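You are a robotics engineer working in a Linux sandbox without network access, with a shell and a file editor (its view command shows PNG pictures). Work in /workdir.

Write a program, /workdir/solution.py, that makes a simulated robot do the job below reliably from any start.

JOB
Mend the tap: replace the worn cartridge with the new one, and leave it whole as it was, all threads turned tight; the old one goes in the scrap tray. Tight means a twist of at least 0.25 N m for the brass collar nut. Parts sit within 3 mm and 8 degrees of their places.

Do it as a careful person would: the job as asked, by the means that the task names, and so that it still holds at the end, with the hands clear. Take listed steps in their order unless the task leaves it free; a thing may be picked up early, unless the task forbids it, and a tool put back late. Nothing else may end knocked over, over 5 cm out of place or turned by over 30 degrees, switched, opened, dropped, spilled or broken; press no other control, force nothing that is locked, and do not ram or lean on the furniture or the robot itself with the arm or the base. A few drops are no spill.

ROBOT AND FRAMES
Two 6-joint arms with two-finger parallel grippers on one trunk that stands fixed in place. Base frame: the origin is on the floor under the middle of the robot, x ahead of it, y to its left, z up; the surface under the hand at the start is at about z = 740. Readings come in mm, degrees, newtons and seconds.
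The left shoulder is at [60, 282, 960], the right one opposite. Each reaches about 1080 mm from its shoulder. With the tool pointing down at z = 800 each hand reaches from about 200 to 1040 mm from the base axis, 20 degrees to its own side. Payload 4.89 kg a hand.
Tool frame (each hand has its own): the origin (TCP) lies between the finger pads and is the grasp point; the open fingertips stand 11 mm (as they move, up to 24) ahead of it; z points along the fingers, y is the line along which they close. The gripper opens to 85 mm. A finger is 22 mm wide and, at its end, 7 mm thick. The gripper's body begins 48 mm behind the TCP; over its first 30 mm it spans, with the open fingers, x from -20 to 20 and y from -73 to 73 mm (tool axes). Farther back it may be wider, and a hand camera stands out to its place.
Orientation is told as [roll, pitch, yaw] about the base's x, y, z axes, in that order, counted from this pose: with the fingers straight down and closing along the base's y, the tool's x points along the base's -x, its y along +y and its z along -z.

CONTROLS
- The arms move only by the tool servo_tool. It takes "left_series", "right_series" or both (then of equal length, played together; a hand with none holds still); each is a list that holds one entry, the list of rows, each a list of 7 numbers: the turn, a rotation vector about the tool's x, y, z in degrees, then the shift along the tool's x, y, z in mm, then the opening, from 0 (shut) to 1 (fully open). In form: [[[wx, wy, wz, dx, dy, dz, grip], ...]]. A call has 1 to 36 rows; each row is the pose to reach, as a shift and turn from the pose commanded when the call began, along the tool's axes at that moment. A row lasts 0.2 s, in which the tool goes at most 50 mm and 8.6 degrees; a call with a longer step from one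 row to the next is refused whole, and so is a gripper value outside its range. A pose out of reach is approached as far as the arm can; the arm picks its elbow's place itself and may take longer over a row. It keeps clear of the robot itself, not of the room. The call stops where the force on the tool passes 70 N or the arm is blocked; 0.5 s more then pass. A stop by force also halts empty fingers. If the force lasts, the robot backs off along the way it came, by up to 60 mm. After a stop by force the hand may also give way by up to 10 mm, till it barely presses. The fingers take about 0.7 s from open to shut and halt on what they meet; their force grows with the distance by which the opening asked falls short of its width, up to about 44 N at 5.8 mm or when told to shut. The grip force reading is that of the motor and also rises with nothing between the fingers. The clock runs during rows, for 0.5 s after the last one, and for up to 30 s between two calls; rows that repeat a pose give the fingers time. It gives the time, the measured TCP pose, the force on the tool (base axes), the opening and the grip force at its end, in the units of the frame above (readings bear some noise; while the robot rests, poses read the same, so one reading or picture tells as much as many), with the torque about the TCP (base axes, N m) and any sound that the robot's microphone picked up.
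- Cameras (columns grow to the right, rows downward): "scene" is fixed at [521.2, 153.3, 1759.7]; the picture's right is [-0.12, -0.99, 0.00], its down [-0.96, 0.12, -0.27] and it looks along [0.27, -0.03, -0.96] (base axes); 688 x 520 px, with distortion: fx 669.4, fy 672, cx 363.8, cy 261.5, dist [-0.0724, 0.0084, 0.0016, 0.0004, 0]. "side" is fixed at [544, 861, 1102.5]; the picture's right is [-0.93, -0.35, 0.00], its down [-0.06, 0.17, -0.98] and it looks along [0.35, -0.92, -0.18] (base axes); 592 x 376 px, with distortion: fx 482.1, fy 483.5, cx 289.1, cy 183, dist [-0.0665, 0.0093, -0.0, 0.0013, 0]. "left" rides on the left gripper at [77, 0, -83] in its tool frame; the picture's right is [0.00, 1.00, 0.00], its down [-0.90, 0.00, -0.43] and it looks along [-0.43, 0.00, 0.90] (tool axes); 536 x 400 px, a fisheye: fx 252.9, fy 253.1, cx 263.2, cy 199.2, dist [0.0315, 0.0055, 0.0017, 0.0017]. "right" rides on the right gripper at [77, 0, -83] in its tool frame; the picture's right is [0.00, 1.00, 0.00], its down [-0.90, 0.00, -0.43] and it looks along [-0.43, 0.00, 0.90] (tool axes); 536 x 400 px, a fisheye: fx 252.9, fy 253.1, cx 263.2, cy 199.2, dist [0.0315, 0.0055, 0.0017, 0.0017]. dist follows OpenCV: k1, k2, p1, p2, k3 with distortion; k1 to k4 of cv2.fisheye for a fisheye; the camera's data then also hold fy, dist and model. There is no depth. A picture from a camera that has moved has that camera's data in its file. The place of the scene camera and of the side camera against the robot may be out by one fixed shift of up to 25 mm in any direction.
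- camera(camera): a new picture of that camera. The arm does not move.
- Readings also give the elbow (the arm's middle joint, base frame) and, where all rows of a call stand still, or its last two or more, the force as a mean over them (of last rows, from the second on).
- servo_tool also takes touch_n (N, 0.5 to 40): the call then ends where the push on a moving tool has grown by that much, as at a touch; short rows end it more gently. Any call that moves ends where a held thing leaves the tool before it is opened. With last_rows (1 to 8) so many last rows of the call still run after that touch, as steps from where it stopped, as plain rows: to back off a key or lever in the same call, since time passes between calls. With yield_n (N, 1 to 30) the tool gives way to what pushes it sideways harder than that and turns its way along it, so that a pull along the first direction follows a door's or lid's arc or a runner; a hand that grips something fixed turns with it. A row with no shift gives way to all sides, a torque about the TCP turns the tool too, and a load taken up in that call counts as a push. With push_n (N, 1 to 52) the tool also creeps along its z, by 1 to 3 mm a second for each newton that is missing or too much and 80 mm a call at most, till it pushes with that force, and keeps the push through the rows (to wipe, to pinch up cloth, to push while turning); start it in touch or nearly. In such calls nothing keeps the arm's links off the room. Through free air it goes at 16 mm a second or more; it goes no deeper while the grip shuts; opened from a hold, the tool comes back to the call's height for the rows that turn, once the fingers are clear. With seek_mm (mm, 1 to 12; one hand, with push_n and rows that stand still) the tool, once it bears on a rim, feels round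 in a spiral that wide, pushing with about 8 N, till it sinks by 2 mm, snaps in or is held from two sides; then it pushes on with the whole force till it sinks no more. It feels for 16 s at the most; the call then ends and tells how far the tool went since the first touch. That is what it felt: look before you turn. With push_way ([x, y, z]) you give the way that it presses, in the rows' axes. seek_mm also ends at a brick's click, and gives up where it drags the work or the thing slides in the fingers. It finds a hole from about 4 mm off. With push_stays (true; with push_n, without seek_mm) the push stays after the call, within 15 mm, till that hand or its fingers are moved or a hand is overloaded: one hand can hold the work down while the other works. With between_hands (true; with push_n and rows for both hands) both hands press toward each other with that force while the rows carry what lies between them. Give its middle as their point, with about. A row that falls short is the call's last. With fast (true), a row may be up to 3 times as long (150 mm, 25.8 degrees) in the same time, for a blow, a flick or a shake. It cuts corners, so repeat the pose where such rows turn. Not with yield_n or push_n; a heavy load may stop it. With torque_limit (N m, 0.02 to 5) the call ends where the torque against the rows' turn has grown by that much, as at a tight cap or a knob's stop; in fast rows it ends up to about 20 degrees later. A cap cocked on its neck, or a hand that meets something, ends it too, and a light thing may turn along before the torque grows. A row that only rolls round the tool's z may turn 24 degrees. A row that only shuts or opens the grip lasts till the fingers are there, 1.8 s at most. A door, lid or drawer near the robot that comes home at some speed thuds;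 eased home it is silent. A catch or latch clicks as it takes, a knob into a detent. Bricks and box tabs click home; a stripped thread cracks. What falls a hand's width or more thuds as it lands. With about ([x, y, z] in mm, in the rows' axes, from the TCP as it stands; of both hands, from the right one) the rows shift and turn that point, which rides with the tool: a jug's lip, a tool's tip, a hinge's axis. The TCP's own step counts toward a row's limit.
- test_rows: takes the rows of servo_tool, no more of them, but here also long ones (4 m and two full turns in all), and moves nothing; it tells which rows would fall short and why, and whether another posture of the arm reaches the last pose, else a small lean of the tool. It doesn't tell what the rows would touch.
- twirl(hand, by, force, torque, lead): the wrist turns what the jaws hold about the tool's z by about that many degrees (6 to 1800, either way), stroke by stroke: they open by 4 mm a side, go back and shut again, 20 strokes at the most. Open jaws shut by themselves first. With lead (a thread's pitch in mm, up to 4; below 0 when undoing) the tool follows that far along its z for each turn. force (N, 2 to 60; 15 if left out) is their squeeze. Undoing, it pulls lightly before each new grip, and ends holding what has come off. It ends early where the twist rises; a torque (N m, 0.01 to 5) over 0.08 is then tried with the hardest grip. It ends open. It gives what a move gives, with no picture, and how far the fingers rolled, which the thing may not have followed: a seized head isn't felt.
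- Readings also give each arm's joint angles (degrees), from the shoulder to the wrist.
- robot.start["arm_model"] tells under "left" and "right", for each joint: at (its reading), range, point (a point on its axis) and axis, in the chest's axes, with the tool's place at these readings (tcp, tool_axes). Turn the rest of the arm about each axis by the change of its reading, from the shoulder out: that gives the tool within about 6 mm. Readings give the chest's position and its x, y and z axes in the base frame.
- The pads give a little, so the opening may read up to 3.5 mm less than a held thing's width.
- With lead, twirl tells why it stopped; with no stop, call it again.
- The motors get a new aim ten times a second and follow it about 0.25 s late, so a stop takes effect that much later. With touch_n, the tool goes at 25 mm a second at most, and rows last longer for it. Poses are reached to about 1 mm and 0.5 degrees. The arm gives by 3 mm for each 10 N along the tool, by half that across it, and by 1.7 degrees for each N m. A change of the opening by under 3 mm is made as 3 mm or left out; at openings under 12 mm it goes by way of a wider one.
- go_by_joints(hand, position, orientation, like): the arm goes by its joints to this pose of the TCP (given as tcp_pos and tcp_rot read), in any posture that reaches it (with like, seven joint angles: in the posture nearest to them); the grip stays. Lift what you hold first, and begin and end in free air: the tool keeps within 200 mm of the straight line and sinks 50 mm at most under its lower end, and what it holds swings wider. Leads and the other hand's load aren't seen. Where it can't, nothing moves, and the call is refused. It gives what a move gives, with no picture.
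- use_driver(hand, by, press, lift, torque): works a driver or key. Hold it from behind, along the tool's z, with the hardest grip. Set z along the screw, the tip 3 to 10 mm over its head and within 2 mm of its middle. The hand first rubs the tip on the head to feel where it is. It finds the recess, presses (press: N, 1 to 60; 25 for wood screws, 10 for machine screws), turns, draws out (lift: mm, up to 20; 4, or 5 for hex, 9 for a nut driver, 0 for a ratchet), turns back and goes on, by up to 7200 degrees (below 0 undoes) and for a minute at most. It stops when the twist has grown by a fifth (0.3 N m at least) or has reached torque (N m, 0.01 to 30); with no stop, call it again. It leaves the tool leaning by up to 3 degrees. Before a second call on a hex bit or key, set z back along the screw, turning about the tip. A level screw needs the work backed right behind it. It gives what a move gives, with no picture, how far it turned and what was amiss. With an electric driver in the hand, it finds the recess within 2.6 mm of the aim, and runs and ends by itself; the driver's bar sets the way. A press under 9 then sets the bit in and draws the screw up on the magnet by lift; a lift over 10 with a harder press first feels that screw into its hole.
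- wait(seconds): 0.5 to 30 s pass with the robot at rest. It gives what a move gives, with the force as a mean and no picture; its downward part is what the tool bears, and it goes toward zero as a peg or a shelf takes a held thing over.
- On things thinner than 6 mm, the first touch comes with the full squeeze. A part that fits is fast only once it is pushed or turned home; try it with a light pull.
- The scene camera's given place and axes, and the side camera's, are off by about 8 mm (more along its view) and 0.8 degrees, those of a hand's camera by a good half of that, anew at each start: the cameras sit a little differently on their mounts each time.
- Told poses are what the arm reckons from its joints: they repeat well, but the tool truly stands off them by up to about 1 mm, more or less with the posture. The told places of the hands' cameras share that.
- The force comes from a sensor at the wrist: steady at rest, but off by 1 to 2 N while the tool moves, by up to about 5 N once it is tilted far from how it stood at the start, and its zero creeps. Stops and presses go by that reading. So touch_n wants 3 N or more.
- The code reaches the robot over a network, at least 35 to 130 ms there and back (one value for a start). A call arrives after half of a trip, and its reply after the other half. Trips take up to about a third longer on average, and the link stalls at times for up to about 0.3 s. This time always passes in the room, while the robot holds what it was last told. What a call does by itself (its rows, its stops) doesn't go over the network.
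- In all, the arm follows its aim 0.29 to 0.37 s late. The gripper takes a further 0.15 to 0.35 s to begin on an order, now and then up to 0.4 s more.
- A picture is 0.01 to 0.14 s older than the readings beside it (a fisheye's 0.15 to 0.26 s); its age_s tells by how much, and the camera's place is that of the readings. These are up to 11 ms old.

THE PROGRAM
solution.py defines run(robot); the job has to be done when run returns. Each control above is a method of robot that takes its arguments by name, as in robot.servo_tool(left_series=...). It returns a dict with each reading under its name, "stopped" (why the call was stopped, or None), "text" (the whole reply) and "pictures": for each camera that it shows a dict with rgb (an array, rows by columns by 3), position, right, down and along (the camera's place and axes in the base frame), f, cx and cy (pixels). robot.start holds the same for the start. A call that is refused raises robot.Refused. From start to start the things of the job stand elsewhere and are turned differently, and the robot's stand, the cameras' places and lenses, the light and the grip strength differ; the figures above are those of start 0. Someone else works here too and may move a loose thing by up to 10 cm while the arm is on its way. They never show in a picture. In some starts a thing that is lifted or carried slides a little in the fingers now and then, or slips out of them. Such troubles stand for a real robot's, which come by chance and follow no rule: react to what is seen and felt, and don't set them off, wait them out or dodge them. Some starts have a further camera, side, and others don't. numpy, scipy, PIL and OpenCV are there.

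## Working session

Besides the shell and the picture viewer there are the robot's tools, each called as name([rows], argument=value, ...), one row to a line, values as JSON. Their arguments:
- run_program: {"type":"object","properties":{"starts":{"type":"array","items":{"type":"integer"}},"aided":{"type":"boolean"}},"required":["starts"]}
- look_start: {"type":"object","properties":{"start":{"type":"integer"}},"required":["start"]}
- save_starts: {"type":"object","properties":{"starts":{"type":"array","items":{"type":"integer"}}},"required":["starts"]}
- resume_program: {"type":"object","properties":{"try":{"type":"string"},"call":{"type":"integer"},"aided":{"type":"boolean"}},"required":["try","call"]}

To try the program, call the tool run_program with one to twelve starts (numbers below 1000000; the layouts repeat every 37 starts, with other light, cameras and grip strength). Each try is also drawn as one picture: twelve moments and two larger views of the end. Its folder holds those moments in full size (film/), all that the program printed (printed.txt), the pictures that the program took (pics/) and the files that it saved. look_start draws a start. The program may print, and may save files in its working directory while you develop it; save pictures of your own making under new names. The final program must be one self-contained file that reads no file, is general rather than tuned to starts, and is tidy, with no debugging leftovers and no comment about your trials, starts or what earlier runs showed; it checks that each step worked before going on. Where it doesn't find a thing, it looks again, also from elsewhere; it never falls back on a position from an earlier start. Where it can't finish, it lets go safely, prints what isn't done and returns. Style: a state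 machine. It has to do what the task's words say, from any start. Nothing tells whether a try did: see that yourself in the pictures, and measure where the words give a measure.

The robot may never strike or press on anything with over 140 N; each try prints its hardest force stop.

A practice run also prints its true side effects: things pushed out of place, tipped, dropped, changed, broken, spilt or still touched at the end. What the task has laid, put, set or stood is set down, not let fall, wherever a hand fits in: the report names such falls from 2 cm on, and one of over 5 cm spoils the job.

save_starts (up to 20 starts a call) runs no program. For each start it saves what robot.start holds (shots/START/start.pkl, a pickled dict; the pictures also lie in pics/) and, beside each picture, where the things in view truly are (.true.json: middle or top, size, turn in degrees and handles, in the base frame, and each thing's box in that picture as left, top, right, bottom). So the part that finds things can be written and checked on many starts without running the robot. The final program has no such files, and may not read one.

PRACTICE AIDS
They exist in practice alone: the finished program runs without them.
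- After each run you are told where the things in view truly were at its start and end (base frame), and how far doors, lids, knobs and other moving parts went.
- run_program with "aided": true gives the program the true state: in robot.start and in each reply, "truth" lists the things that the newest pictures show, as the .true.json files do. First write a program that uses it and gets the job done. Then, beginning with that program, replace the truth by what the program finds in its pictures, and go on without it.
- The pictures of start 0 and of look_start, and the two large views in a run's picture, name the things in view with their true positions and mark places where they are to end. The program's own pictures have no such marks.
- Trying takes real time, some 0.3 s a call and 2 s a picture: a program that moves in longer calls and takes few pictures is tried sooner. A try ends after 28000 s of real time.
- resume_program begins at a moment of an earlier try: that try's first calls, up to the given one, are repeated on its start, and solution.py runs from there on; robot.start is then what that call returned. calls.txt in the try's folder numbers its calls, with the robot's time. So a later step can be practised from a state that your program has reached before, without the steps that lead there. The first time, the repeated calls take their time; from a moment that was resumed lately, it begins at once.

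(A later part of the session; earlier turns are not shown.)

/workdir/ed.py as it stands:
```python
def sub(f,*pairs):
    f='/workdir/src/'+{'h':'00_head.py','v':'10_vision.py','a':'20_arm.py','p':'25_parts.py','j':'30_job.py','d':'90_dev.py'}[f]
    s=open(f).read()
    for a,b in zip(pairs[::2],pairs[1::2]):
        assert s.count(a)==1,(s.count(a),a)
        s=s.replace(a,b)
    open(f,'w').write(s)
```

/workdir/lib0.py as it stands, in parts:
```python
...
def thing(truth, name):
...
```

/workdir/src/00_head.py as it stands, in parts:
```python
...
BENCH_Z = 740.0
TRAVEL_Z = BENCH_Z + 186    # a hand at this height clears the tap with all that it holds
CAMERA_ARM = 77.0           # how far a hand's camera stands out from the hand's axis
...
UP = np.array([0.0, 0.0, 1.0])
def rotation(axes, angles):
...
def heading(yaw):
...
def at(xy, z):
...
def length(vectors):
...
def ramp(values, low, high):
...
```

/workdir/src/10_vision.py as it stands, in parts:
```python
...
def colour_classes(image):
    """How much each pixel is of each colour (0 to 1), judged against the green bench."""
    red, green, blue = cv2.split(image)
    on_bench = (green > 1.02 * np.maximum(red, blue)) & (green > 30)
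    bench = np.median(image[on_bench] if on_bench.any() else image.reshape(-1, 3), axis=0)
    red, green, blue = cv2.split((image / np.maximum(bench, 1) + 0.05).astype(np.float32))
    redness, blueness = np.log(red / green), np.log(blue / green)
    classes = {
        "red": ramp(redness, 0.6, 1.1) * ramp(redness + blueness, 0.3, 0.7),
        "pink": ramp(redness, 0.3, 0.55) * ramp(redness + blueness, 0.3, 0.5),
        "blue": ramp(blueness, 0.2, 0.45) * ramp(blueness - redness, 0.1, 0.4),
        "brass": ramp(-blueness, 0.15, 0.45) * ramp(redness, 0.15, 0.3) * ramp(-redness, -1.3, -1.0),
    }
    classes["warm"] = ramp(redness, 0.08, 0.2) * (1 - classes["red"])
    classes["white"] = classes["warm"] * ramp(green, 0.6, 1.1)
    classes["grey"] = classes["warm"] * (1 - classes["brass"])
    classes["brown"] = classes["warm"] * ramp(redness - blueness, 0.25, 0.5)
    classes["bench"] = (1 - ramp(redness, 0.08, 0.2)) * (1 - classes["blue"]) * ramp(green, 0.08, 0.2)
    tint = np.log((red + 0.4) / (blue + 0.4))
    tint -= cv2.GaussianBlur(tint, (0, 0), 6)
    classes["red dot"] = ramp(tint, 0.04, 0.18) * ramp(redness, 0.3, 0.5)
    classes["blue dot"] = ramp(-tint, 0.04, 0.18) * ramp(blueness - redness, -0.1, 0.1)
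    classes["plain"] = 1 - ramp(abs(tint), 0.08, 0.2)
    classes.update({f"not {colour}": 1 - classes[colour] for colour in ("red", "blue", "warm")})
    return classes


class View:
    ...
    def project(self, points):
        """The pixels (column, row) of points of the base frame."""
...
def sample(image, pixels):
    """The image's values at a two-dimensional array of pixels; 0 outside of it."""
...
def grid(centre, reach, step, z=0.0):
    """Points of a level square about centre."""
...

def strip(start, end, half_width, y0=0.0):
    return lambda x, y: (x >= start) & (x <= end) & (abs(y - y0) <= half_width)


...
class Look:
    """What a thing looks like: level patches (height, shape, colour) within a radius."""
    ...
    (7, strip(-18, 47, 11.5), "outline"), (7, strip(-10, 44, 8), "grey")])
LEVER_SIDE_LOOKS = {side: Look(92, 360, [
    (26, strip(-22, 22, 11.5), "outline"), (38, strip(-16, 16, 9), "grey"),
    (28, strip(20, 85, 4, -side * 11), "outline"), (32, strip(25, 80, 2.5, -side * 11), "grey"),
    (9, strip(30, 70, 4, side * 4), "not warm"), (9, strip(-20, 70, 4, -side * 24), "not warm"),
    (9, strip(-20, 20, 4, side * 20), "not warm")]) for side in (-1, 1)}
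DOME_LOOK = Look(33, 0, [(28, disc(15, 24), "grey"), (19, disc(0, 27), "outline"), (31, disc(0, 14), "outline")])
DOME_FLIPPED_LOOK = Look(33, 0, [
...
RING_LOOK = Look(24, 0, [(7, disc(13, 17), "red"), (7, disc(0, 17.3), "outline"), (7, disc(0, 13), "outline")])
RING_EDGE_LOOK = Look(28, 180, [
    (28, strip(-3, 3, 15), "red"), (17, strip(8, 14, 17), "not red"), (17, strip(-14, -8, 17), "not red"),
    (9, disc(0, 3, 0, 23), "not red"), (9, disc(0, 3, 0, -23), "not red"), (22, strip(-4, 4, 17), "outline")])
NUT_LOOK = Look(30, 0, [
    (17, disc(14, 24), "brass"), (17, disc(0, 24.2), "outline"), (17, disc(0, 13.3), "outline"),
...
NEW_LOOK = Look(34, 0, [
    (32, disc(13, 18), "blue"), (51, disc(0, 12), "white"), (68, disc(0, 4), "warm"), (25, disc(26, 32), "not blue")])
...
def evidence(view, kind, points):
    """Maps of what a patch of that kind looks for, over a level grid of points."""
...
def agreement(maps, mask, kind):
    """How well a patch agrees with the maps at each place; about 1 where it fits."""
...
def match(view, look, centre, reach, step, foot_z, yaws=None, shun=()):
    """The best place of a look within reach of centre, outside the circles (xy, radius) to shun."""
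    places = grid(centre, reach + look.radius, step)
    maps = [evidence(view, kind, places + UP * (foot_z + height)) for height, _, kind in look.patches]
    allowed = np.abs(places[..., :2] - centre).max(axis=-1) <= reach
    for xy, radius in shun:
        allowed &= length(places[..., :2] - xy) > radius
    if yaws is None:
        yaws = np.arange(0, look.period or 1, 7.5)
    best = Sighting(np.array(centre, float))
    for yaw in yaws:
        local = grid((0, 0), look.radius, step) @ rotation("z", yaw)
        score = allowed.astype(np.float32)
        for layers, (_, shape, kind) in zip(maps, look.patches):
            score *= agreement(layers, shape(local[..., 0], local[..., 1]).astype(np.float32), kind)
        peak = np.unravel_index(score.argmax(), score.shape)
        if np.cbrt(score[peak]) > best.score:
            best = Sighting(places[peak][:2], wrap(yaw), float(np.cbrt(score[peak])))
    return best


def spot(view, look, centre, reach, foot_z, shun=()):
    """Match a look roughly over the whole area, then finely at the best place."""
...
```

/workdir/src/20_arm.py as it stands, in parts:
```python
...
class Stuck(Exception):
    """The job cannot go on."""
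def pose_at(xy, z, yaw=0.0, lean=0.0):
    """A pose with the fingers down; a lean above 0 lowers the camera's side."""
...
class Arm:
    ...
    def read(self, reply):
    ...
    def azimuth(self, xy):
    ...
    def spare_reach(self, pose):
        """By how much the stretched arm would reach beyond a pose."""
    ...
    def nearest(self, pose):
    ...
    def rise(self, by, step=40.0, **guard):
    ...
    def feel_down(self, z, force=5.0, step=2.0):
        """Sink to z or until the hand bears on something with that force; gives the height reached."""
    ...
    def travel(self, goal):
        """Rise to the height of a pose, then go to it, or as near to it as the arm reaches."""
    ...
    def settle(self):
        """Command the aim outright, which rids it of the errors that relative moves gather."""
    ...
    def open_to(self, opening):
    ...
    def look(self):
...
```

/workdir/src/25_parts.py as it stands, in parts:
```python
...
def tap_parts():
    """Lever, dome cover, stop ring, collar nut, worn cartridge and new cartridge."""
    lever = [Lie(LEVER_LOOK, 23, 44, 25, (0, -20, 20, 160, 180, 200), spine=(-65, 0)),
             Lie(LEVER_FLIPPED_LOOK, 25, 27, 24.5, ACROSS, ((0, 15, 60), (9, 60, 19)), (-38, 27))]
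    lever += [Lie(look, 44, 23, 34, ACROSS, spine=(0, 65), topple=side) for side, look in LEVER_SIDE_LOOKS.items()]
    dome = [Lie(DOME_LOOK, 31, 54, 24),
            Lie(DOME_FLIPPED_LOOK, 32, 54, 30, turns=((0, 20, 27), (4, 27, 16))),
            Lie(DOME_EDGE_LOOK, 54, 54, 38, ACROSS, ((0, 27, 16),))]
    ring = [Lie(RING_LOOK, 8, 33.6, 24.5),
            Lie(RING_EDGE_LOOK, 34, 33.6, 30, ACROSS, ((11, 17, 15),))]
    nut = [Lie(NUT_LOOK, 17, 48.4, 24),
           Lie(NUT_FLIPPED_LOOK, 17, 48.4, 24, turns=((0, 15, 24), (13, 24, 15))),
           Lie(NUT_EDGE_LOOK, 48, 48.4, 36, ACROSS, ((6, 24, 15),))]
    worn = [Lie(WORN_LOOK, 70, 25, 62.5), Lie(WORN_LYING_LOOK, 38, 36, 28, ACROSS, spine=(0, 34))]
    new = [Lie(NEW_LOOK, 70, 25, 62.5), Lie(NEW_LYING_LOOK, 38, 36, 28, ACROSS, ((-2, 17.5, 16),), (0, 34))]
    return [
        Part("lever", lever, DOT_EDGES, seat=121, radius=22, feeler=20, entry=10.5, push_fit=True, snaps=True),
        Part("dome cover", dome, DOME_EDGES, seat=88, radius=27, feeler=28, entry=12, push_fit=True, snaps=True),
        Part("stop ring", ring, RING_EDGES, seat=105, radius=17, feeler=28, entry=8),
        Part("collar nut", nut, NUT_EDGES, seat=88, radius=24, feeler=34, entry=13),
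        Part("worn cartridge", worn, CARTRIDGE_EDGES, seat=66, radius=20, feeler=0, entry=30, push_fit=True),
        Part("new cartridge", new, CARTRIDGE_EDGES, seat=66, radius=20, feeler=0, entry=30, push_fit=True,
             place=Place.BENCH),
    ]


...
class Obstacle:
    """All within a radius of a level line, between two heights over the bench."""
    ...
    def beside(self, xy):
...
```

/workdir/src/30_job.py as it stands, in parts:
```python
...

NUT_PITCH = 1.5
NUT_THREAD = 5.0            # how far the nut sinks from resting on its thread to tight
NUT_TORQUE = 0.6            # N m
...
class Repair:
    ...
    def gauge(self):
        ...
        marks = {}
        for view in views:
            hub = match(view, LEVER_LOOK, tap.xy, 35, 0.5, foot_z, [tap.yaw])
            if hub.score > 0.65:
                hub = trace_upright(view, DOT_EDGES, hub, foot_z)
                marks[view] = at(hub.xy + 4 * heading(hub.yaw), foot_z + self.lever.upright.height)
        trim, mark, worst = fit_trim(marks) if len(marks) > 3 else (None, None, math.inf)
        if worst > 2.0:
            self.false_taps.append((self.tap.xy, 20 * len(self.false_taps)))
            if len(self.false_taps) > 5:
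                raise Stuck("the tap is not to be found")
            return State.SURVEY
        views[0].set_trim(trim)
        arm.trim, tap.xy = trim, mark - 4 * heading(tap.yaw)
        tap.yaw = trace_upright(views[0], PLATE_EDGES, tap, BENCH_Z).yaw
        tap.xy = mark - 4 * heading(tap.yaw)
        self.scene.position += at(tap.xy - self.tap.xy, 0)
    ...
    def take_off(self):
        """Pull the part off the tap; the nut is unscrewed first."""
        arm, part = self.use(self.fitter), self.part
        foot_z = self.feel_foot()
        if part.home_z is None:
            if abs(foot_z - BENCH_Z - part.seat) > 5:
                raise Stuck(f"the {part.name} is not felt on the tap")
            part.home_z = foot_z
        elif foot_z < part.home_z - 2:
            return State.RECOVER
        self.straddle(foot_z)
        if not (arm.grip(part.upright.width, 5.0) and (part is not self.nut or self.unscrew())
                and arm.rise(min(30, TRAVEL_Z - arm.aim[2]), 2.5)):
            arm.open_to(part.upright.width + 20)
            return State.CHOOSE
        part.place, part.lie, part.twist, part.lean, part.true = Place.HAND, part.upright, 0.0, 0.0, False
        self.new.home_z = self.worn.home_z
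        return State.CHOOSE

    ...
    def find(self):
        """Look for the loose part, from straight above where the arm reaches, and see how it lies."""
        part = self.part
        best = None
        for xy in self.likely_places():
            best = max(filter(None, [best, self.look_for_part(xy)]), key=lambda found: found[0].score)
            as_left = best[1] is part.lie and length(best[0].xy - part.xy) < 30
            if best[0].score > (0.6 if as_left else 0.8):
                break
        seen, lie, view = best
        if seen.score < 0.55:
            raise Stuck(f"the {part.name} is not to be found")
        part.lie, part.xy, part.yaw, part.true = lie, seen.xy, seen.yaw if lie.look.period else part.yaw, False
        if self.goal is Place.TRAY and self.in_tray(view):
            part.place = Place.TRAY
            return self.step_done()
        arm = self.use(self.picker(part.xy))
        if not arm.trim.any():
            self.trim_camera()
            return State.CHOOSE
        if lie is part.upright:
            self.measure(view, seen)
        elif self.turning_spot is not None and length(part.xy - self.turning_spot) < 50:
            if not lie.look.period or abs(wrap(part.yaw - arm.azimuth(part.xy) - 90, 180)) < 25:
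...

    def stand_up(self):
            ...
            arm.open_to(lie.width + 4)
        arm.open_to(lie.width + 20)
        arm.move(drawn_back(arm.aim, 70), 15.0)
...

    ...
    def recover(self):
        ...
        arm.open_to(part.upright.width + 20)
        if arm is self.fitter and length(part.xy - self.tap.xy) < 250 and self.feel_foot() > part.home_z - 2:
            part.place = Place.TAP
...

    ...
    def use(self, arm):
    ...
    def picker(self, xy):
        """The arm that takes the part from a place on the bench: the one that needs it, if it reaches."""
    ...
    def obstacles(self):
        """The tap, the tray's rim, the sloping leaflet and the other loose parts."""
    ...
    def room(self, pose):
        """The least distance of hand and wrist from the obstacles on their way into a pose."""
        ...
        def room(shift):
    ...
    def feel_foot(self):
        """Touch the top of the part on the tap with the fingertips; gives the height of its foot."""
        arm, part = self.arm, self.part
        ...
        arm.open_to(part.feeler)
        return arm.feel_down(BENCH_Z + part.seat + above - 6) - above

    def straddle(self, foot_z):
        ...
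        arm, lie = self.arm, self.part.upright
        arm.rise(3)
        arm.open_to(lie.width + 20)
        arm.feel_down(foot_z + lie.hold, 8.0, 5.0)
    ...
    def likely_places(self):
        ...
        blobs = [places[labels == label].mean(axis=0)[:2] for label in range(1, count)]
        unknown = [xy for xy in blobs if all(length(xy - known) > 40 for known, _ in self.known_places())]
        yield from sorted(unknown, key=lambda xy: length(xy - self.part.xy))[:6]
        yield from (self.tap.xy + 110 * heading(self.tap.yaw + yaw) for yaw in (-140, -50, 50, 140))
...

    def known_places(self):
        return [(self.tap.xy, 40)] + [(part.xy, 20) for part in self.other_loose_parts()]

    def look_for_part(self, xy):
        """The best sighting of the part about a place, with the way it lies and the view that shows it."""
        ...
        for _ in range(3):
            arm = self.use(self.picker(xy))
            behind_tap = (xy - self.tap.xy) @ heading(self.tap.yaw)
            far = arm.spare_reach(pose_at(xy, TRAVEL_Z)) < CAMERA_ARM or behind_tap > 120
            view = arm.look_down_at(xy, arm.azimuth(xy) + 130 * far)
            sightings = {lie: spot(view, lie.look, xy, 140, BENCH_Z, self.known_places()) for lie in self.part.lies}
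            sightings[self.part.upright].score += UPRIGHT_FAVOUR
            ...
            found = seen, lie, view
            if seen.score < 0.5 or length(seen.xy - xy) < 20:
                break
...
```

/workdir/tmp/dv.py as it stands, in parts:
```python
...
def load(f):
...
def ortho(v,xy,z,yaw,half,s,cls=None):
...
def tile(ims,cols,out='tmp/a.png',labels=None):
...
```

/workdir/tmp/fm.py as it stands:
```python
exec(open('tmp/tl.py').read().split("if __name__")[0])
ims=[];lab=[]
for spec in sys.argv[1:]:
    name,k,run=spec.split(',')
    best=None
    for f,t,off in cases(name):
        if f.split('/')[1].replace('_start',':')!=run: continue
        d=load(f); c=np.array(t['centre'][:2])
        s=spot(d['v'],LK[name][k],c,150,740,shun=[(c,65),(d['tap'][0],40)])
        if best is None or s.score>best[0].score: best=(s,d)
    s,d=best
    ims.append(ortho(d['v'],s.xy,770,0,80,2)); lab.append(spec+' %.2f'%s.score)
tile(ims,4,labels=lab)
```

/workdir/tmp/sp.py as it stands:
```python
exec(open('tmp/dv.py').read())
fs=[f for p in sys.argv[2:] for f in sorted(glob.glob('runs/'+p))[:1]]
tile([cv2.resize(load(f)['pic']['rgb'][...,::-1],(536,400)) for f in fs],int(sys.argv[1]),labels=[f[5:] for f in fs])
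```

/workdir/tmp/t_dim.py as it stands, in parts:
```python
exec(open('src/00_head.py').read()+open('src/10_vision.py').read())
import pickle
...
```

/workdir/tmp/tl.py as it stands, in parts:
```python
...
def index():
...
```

View /workdir/tmp/a.png

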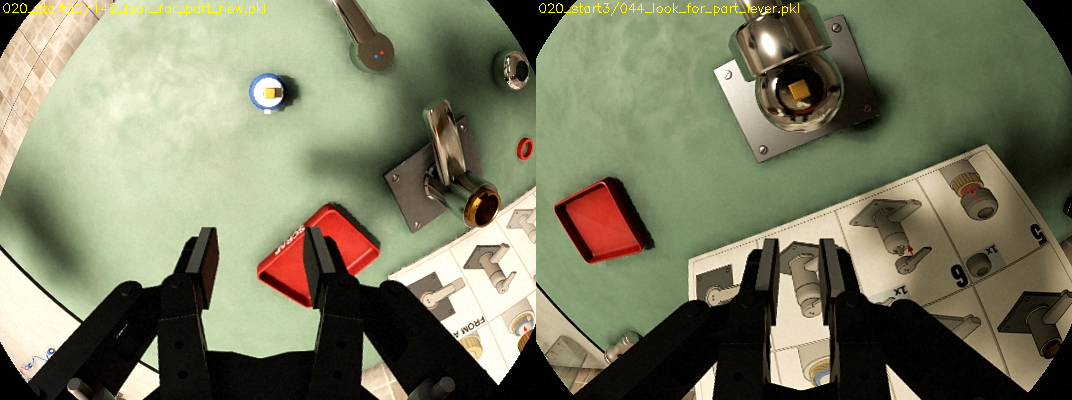

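```bash
cd /workdir && cat >> tmp/dv.py <<'E'
def patches(v,look,xy,yaw,foot=740,step=1):
    P=grid(xy,look.radius,step); local=grid((0,0),look.radius,step)@rotation('z',yaw); n=len(P)//2
    return [(k,round(float(agreement(evidence(v,k,P+UP*(foot+h)),sh(local[...,0],local[...,1]).astype(np.float32),k)[n,n]),2)) for h,sh,k in look.patches]
E
python3 - <<'E'
exec(open('tmp/dv.py').read())
d=load(glob.glob('runs/020_start30/143*')[0]); print(patches(d['v'],NEW_LOOK,np.array([552.35,-2.74]),0))
v=d['v']; print(np.median(v.image.reshape(-1,3),axis=0)); print(sample(v.image,v.project(np.array([[[552.3+r,-2.7,740+h] for r,h in ((0,68),(9,51),(-9,51),(15.5,36),(-15.5,36),(40,0))]]))).round())
E
./lg 020_start3 "== LAY_DOWN lever" 40 " look\|settle\|travel<\|_LOOK" | cut -c1-170 | head -24; python3 tmp/sp.py 3 '020_start3/05[0-9]*look_for*' '020_start3/06[0-4]*look_for*' '020_start3/07*look_for*'
```

```text
Traceback (most recent call last):
  File "<stdin>", line 2, in <module>
IndexError: list index out of range
```

View /workdir/tmp/a.png

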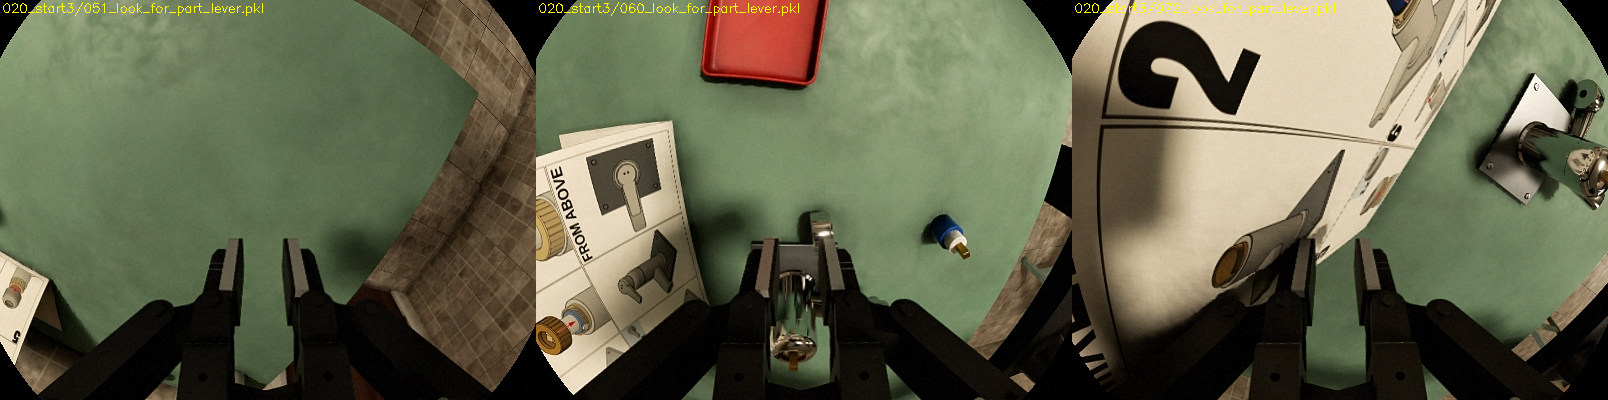

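```bash
cd /workdir && python3 - <<'E'
exec(open('tmp/dv.py').read())
d=load(sorted(glob.glob('runs/020_start30/*look_for_part_new*'))[0]); print(patches(d['v'],NEW_LOOK,np.array([552.35,-2.74]),0))
v=d['v']; print(np.median(v.image.reshape(-1,3),axis=0)); print(sample(v.image,v.project(np.array([[[552.3+r,-2.7,740+h] for r,h in ((0,68),(9,51),(-9,51),(15.5,36),(-15.5,36),(40,0))]]))).round().tolist())
E
./ln 020_start3 33 121 " look<\|settle\|spot\|PIC\|<park" | cut -c1-150 | head -42; grep spot runs/020_start3/log.txt | sed 's/.*score=\(....\).*/\1/' | paste - - - - | tr '\t\n' ' |'
```

```text
[('blue', 0.58), ('white', 0.15), ('warm', 0.86), ('not blue', 1.0)]
[173.93 179.75 142.65]
[[[253.0, 226.0, 86.0], [254.0, 254.0, 252.0], [254.0, 253.0, 253.0], [38.0, 52.0, 83.0], [117.0, 150.0, 214.0], [184.0, 199.0, 160.0]]]
 33 open_to<grip [731. 116.2 886.6] [ 0. -0.2 -1.3] F [0 0 0] w 44.0 | x-0.5 y0.2 h25.6 yaw0 tilt0 foot861 
 34 rise<take_off [730.8 116.5 907.7] [ 0. 0.2 -1.3] F [0 0 0] w 32.8 | x1.7 y-0.0 h110.7 yaw0 tilt87 foot797 the held thing left the tool {'heard': '
== RECOVER lever
 35 open_to<recover [730.7 116.5 907.9] [ 0. 0.3 -1.3] F [0 0 0] w 63.6 | x1.8 y-0.0 h110.9 yaw0 tilt87 foot797 
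 36 travel<feel_foot [731. 116.4 925.9] [ 0. 0.2 -1.3] F [0 0 0] w 63.6 | x1.5 y0.1 h128.9 yaw0 tilt87 foot797 
 37 travel<feel_foot [730.8 116.3 925.8] [ 0. 0.2 -1.3] F [0 0 0] w 63.6 | x1.7 y0.2 h128.8 yaw0 tilt87 foot797 
 39 open_to<feel_foot [730.8 116.3 925.9] [ 0. 0.2 -1.3] F [0 0 0] w 19.6 | x1.7 y0.2 h128.9 yaw0 tilt87 foot797 
 40 feel_down<feel_foot [730.5 116.2 902.1] [ 0. 0.2 -1.3] F [0 0 0] w 19.6 | x2.0 y0.3 h105.1 yaw0 tilt87 foot797 
 feel_foot 855.5
== FIND lever
 41 travel<look_down_at [730.8 116.4 926. ] [ 0. 0.1 -1.3] F [0 0 0] w 19.6 | x1.7 y0.1 h129.0 yaw0 tilt87 foot797 
 42 travel<look_down_at [801. 84.3 925.9] [ 0. 0.3 -24.2] F [0 0 0] w 19.6 | x-75.7 y1.2 h128.9 yaw23 tilt87 foot797 
 49 travel<look_down_at [528.6 602.7 926.2] [ 0.1 0.1 21.5] F [0 0 0] w 19.6 | x11.5 y-527.1 h129.2 yaw-22 tilt87 foot797 
 52 travel<look_down_at [709.3 6. 925.7] [ 0.3 0.2 -32.7] F [0 0 0] w 19.6 | x-64.0 y33.6 h194.7 yaw161 tilt112 foot731 {'heard': 'thud'}
 55 travel<look_down_at [773.7 -2.4 925.9] [ 0.2 0. 95.3] F [0 0 0] w 19.6 | x65.4 y48.1 h186.9 yaw-76 tilt90 foot739 
 58 travel<look_down_at [725.9 -58.8 925.6] [ 0.1 -0.1 90.2] F [0 0 0] w 19.6 | x117.1 y5.7 h186.6 yaw-71 tilt90 foot739 
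 61 travel<look_down_at [782.7 105.9 926.9] [ 0.1 -0.1 102.2] F [0 0 0] w 19.6 | x-33.3 y71.6 h187.9 yaw-83 tilt90 foot739 
 64 travel<look_down_at [876.8 176.6 926. ] [ 0. 0.2 -16.4] F [0 0 1] w 19.6 | x-117.2 y-157.9 h187.0 yaw35 tilt90 foot739 
 67 travel<look_down_at [902.8 213. 925.8] [ 0.2 -0.1 112.3] F [0 0 0] w 19.6 | x-73.7 y228.0 h186.8 yaw-93 tilt90 foot739 
 70 travel<look_down_at [941.6 257.1 926.2] [ 0.1 -0.1 116.3] F [-1 -1 1] w 19.6 | x-80.0 y287.0 h187.2 yaw-97 tilt90 foot739 
 73 travel<look_down_at [719.5 160.6 926.3] [ -0.1 0. -21.6] F [0 0 0] w 19.6 | x37.9 y-95.1 h187.3 yaw41 tilt90 foot739 
 76 travel<look_down_at [758.7 78.6 925.7] [ 0.1 -0.2 -26.1] F [0 0 0] w 19.6 | x-26.0 y-35.4 h186.7 yaw45 tilt90 foot739 
 81 travel<look_down_at [ 828.2 -191.9 925.6] [ 0. 0. 16.5] F [0 0 0] w 85.1 | x-32.9 y270.6 h186.6 yaw2 tilt90 foot739 
 86 travel<look_down_at [701.8 -95.2 926.2] [-0.1 0. 87.3] F [0 0 0] w 19.6 | x154.1 y-10.7 h187.2 yaw-68 tilt90 foot739 
 89 travel<look_down_at [ 708.7 -125.1 925.9] [ 0. -0.2 85.9] F [0 0 0] w 19.6 | x183.7 y2.1 h186.9 yaw-67 tilt90 foot739 
 92 travel<look_down_at [681.5 -61.7 925.6] [-0.1 0. 88. ] F [0 0 0] w 19.6 | x121.2 y-34.1 h186.6 yaw-69 tilt90 foot739 
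 95 travel<look_down_at [708.5 -70.7 926.3] [ 0. -0.1 88.4] F [0 0 1] w 19.6 | x129.2 y-7.7 h187.3 yaw-69 tilt90 foot739 
 98 travel<look_down_at [ 581.2 -100.7 925.8] [ -0.1 -0.3 -44.7] F [0 0 0] w 19.6 | x-13.3 y210.5 h186.8 yaw64 tilt90 foot739 
101 travel<look_down_at [595.2 1.1 926.3] [ -0.1 0.1 -38.2] F [ 0 -1 0] w 19.6 | x62.6 y122.0 h187.3 yaw57 tilt90 foot739 
104 travel<look_down_at [532.8 77.7 926.1] [ -0.1 0. -36. ] F [ 0 -1 0] w 19.6 | x162.7 y94.2 h187.1 yaw55 tilt90 foot739 
107 travel<look_down_at [599.5 -46. 925.6] [ -0.1 0.2 -40.8] F [0 0 0] w 19.6 | x22.9 y157.5 h186.6 yaw60 tilt90 foot739 
110 travel<look_down_at [594.9 -7.9 926.5] [ -0.2 -0.1 -38.8] F [0 0 0] w 19.6 | x55.9 y129.8 h187.5 yaw58 tilt90 foot739 
113 travel<look_down_at [609.2 267.4 926.3] [ -0.1 -0.1 -15.5] F [0 0 0] w 19.6 | x162.5 y-172.0 h187.3 yaw34 tilt90 foot739 
116 travel<look_down_at [769.1 367.1 926.7] [-0.2 0.2 -4.3] F [0 0 1] w 19.6 | x-26.0 y-311.7 h187.7 yaw23 tilt90 foot739 
== LET_GO lever
== WITHDRAW lever
119 open_to<withdraw [768.5 367.2 926.3] [-0.1 0.1 -4.3] F [ 0 -1 0] w 53.5 | x-25.4 y-311.7 h187.3 yaw23 tilt90 foot739 
STATES survey gauge take_off(lever) recover find(lever) let_go withdraw
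0.28 0.45 0.21 0.22|0.30 0.15 0.34 0.25|0.47 0.27 0.55 0.33|0.46 0.30 0.27 0.43|0.39 0.18 0.16 0.35|0.27 0.40 0.23 0.25|0.56 0.39 0.24 0.22|0.47 0.25 0.24 0.24|0.40 0.20 0.02 0.01|0.46 0.39 0.26 0.24|0.35 0.27 0.24 0.33|0.42 0.17 0.19 0.29|0.42 0.03 0.19 0.26|0.41 0.04 0.19 0.27|0.43 0.03 0.22 0.23|0.43 0.04 0.15 0.23|0.47 0.04 0.27 0.27|0.15 0.17 0.21 0.14|0.46 0.11 0.21 0.30|0.64 0.23 0.21 0.31|0.22 0.21 0.24 0.20|0.0) 0.08 0.24 0.22|0.0) 0.02 0.11 0.05|
```

```bash
cd /workdir && cat > tmp/ls.py <<'E'
exec(open('tmp/tl.py').read().split("if __name__")[0])
ims=[];lab=[];cnt=collections.Counter()
for f,(model,pos,truth) in sorted(index().items(),key=lambda kv:kv[0]):
    for t in truth or []:
        if 'lever' in t['name'] and 45<t['tilt']<135 and t['foot_top_z'][1]<800 and (model!='fisheye' or length(pos[:2]-t['centre'][:2])<110):
            cnt[f[:16]]+=1
            if cnt[f[:16]]>9: continue
            d=load(f); ims.append(ortho(d['v'],np.array(t['centre'][:2]),765,t['yaw']+90,75,2)[50:250]); lab.append(f[5:21]+' %d'%t['tilt'])
print(cnt); tile(ims,4,labels=lab)
E
python3 tmp/ls.py; python3 - <<'E'
exec(open('/workdir/tmp/tl.py').read().split("if __name__")[0])
S=set()
for f,(model,pos,truth) in index().items():
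    for t in truth or []:
        if 'lever' in t['name'] and t['tilt']>5 and f[5:8]!='017': S.add((f[5:17],t['tilt'],tuple(t['foot_top_z'])))
print(sorted(S))
E
```

```text
Counter({'runs/017_start13': 4, 'runs/015_start9/': 3, 'runs/015_start11': 2, 'runs/020_start3/': 2})
[('014_start26/', 177, (734.0, 769.0)), ('015_start11/', 90, (728.0, 788.0)), ('015_start13/', 177, (734.0, 769.0)), ('015_start15/', 177, (734.0, 769.0)), ('015_start16/', 177, (734.0, 769.0)), ('015_start17/', 177, (734.0, 769.0)), ('015_start2/0', 166, (733.0, 778.0)), ('015_start23/', 177, (734.0, 769.0)), ('015_start4/0', 177, (734.0, 769.0)), ('015_start9/0', 90, (740.0, 784.0)), ('018_start20/', 169, (734.0, 783.0)), ('020_start3/0', 87, (797.0, 905.0)), ('020_start3/0', 90, (739.0, 785.0)), ('020_start3/1', 90, (739.0, 785.0))]
```

View /workdir/tmp/a.png

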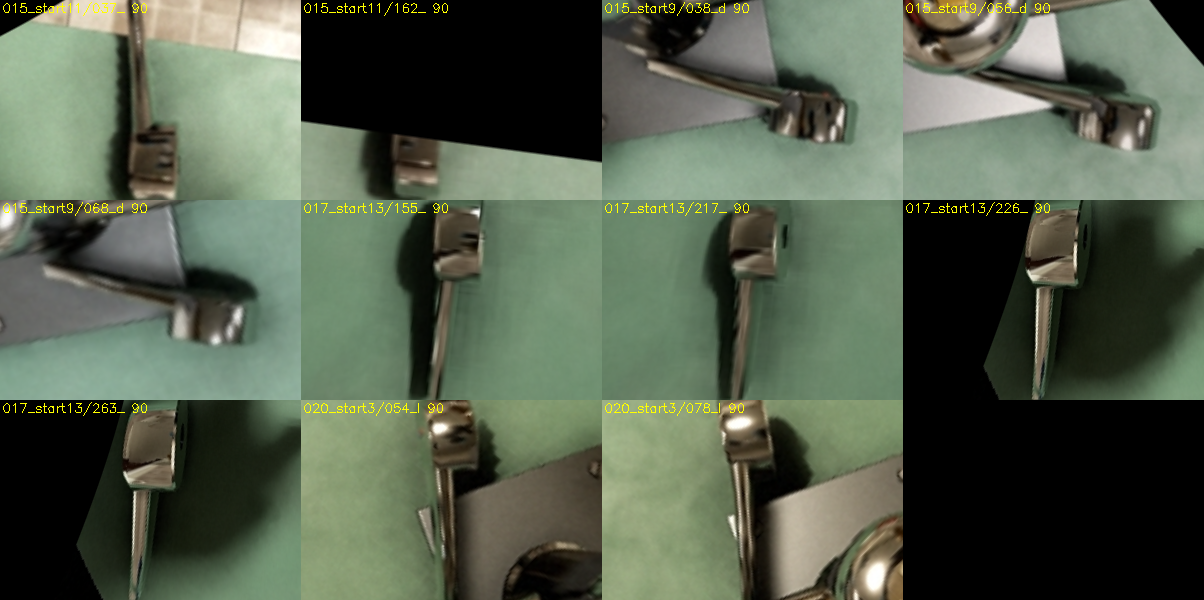

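```bash
cd /workdir && python3 - <<'E'
from ed import sub
def cutter(f):
    s=open(f).read()
    def cut(a,b):
        i=s.index(a); return s[i:s.index(b,i)]
    return cut
cut=cutter('src/10_vision.py')
sub('v','''def strip(start, end, half_width, y0=0.0):
    return lambda x, y: (x >= start) & (x <= end) & (abs(y - y0) <= half_width)''','''def strip(start, end, half_width, y0=0.0, slope=0.0):
    return lambda x, y: (x >= start) & (x <= end) & (abs(y - y0 - slope * x) <= half_width)''',
'''    classes["warm"] = ramp(redness, 0.08, 0.2) * (1 - classes["red"])
''','''    not_green = np.maximum(ramp(redness, 0.08, 0.2), ramp(image[..., 0], 235, 250))
    classes["warm"] = not_green * (1 - classes["red"])
''','''(1 - ramp(redness, 0.08, 0.2)) * (1 - classes["blue"])''','''(1 - not_green) * (1 - classes["blue"])''',
'("red", "blue", "warm")})','("red", "pink", "blue", "warm")})',
cut("RING_EDGE_LOOK","NUT_LOOK"),cut("RING_EDGE_LOOK","NUT_LOOK").replace("not red","not pink"),
cut("LEVER_SIDE_LOOKS","DOME_LOOK"),'''LEVER_SIDE_LOOKS = {side: Look(66, 360, [
    (28, strip(-50, -9, 11.5), "outline"), (38, strip(-45, -15, 9), "grey"),
    (34, strip(-8, 55, 3.3, -side * 5, -side * 0.1), "outline"),
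    (34, strip(-5, 50, 2, -side * 5, -side * 0.1), "grey"),
    (34, strip(-8, 20, 4, -side * 5, -side * 0.1), "outline")]) for side in (-1, 1)}
''',
'outside the circles (xy, radius) to shun','away from the obstacles to shun',
'''    for xy, radius in shun:
        allowed &= length(places[..., :2] - xy) > radius
''','''    for obstacle in shun:
        allowed &= obstacle.beside(places[..., :2]) > 8
''')
cut=cutter('src/30_job.py')
sub('j','self.false_taps.append((self.tap.xy, 20 * len(self.false_taps)))','self.false_taps.append(Obstacle(self.tap.xy, self.tap.xy, 20 * len(self.false_taps) - 8, 0))',
cut("        unknown = [xy for xy","        yield from sorted"),
'''        unknown = [xy for xy in blobs if all(thing.beside(xy) > 10 for thing in self.standing_things())]
''',
cut("    def known_places(self):","    def look_for_part"),
'''    def standing_things(self):
        return [thing for thing in self.obstacles() if thing.bottom < 0]

    def look_from_above(self, xy):
        """A view of a place from straight above, or from as near to that as reach and room allow."""
        arm = self.arm
        poses = [pose_at(xy + CAMERA_ARM * heading(yaw), z, yaw) for z in (TRAVEL_Z, TRAVEL_Z + 150)
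                 for yaw in arm.azimuth(xy) + np.array([0, 130, -130])]
        arm.travel(max(poses, key=lambda pose: 10 * min(self.room(arm.nearest(pose)), 20)
                       + min(arm.spare_reach(pose), 0) - pose[2] / 5))
        return arm.look()

''',
cut("            arm = self.use(self.picker(xy))\n","            sightings = {"),
'''            self.use(self.picker(xy))
            view = self.look_from_above(xy)
''',"BENCH_Z, self.known_places()) for lie in self.part.lies}","BENCH_Z, self.standing_things()) for lie in self.part.lies}",
"if seen.score < 0.5 or length","if seen.score < 0.52 or length",
"length(best[0].xy - part.xy) < 30\n            if best[0].score > (0.6 if as_left else 0.8):\n                break\n        seen, lie, view = best\n        if seen.score < 0.55:\n            raise Stuck(f\"the {part.name} is not to be found\")\n",
'''length(best[0].xy - part.xy) < 25
            if best[0].score > (0.5 if as_left else 0.8):
                break
        else:
            if best[0].score < 0.58:
                raise Stuck(f"the {part.name} is not to be found")
        seen, lie, view = best
''',
'''        return arm.feel_down(BENCH_Z + part.seat + above - 6) - above
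''','''        heights = [BENCH_Z + part.seat]
        while len(heights) < 4:
            heights.append(arm.feel_down(heights[0] + above - 7) - above)
            arm.rise(4)
            if abs(heights[-1] - heights[-2]) < 1.2:
                break
            arm.settle()
        return heights[-1]
''','"""Touch the top of the part on the tap with the fingertips; gives the height of its foot."""',
'"""Touch the top of the part on the tap, again if the result is unforeseen; gives the height of its foot."""',
"        arm.rise(3)\n        arm.open_to(lie.width + 20)","        arm.open_to(lie.width + 20)",
"elif foot_z < part.home_z - 2:","elif foot_z < part.home_z - MISSING:",
"self.feel_foot() > part.home_z - 2:","self.feel_foot() > part.home_z - MISSING:",
"NUT_PITCH = 1.5\n","MISSING = 3.5               # a part is not on the tap if the fingertips get this far below its top\nNUT_PITCH = 1.5\n")
sub('p','spine=(0, 65), topple=side','spine=(-30, 35), topple=side')
E
sed -i 's/shun=\[(c,65),(d\[.tap.\]\[0\],40)\]/shun=[Obstacle(c,c,70,0),Obstacle(d["tap"][0],d["tap"][0],29,0)]/' tmp/tl.py tmp/fm.py
cat > tmp/ls2.py <<'E'
exec(open('tmp/dv.py').read())
ims=[];lab=[]
for p in '015_start11/037 015_start9/038 015_start9/056 015_start9/068 017_start13/226 017_start13/263 020_start3/054 020_start3/057 020_start3/078 020_start3/063'.split():
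    d=load(glob.glob('runs/'+p+'*')[0]); c=np.array([t for t in d['truth'] if 'lever' in t['name']][0]['centre'][:2])
    S={k:spot(d['v'],lk,c,60,740) for k,lk in LEVER_SIDE_LOOKS.items()}; k=max(S,key=lambda k:S[k].score); s=S[k]
    print(p,d['v'].position.round()-at(c,740),k,[round(s.score,2) for s in S.values()],int(length(s.xy-c)),[a for _,a in patches(d['v'],LEVER_SIDE_LOOKS[k],s.xy,s.yaw)])
    im=np.ascontiguousarray(ortho(d['v'],s.xy,772,s.yaw,66,3)); g=grid((0,0),66,1/3)
    for h,sh,kind in LEVER_SIDE_LOOKS[k].patches[0:3:2]:
        m=sh(g[...,0],g[...,1]).astype(np.uint8); im[(cv2.dilate(m,None)-m)>0]=(255,255,0)
    ims.append(im[110:290]); lab.append(p)
tile(ims,3,labels=lab)
E
python3 tmp/ls2.py
```

```text
015_start11/037 [  1. -28. 275.] 1 [0.48, 0.7] 2 [0.72, 0.96, 0.8, 0.99, 0.63]
015_start9/038 [-31.  -7. 265.] 1 [0.55, 0.56] 44 [0.43, 0.81, 0.97, 0.87, 0.59]
015_start9/056 [ 44.  59. 264.] -1 [0.6, 0.45] 30 [0.47, 0.77, 0.85, 0.79, 0.91]
015_start9/068 [-297.   30.  967.] -1 [0.57, 0.47] 6 [0.41, 0.9, 0.88, 0.88, 0.66]
017_start13/226 [-77. -56. 145.] -1 [0.59, 0.57] 2 [0.55, 0.9, 0.8, 0.66, 0.8]
017_start13/263 [-88. -57. 145.] -1 [0.6, 0.55] 2 [0.58, 0.92, 0.77, 0.62, 0.86]
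020_start3/054 [-47.  -1. 265.] -1 [0.59, 0.45] 7 [0.5, 0.87, 0.72, 0.93, 0.71]
020_start3/057 [  92. -128.  265.] -1 [0.69, 0.64] 6 [0.55, 0.92, 1.02, 0.69, 0.92]
020_start3/078 [ -2.  64. 265.] -1 [0.69, 0.48] 4 [0.64, 0.9, 0.82, 0.97, 0.71]
020_start3/063 [110. -19. 265.] 1 [0.54, 0.63] 9 [0.45, 0.76, 1.05, 0.9, 0.79]
```

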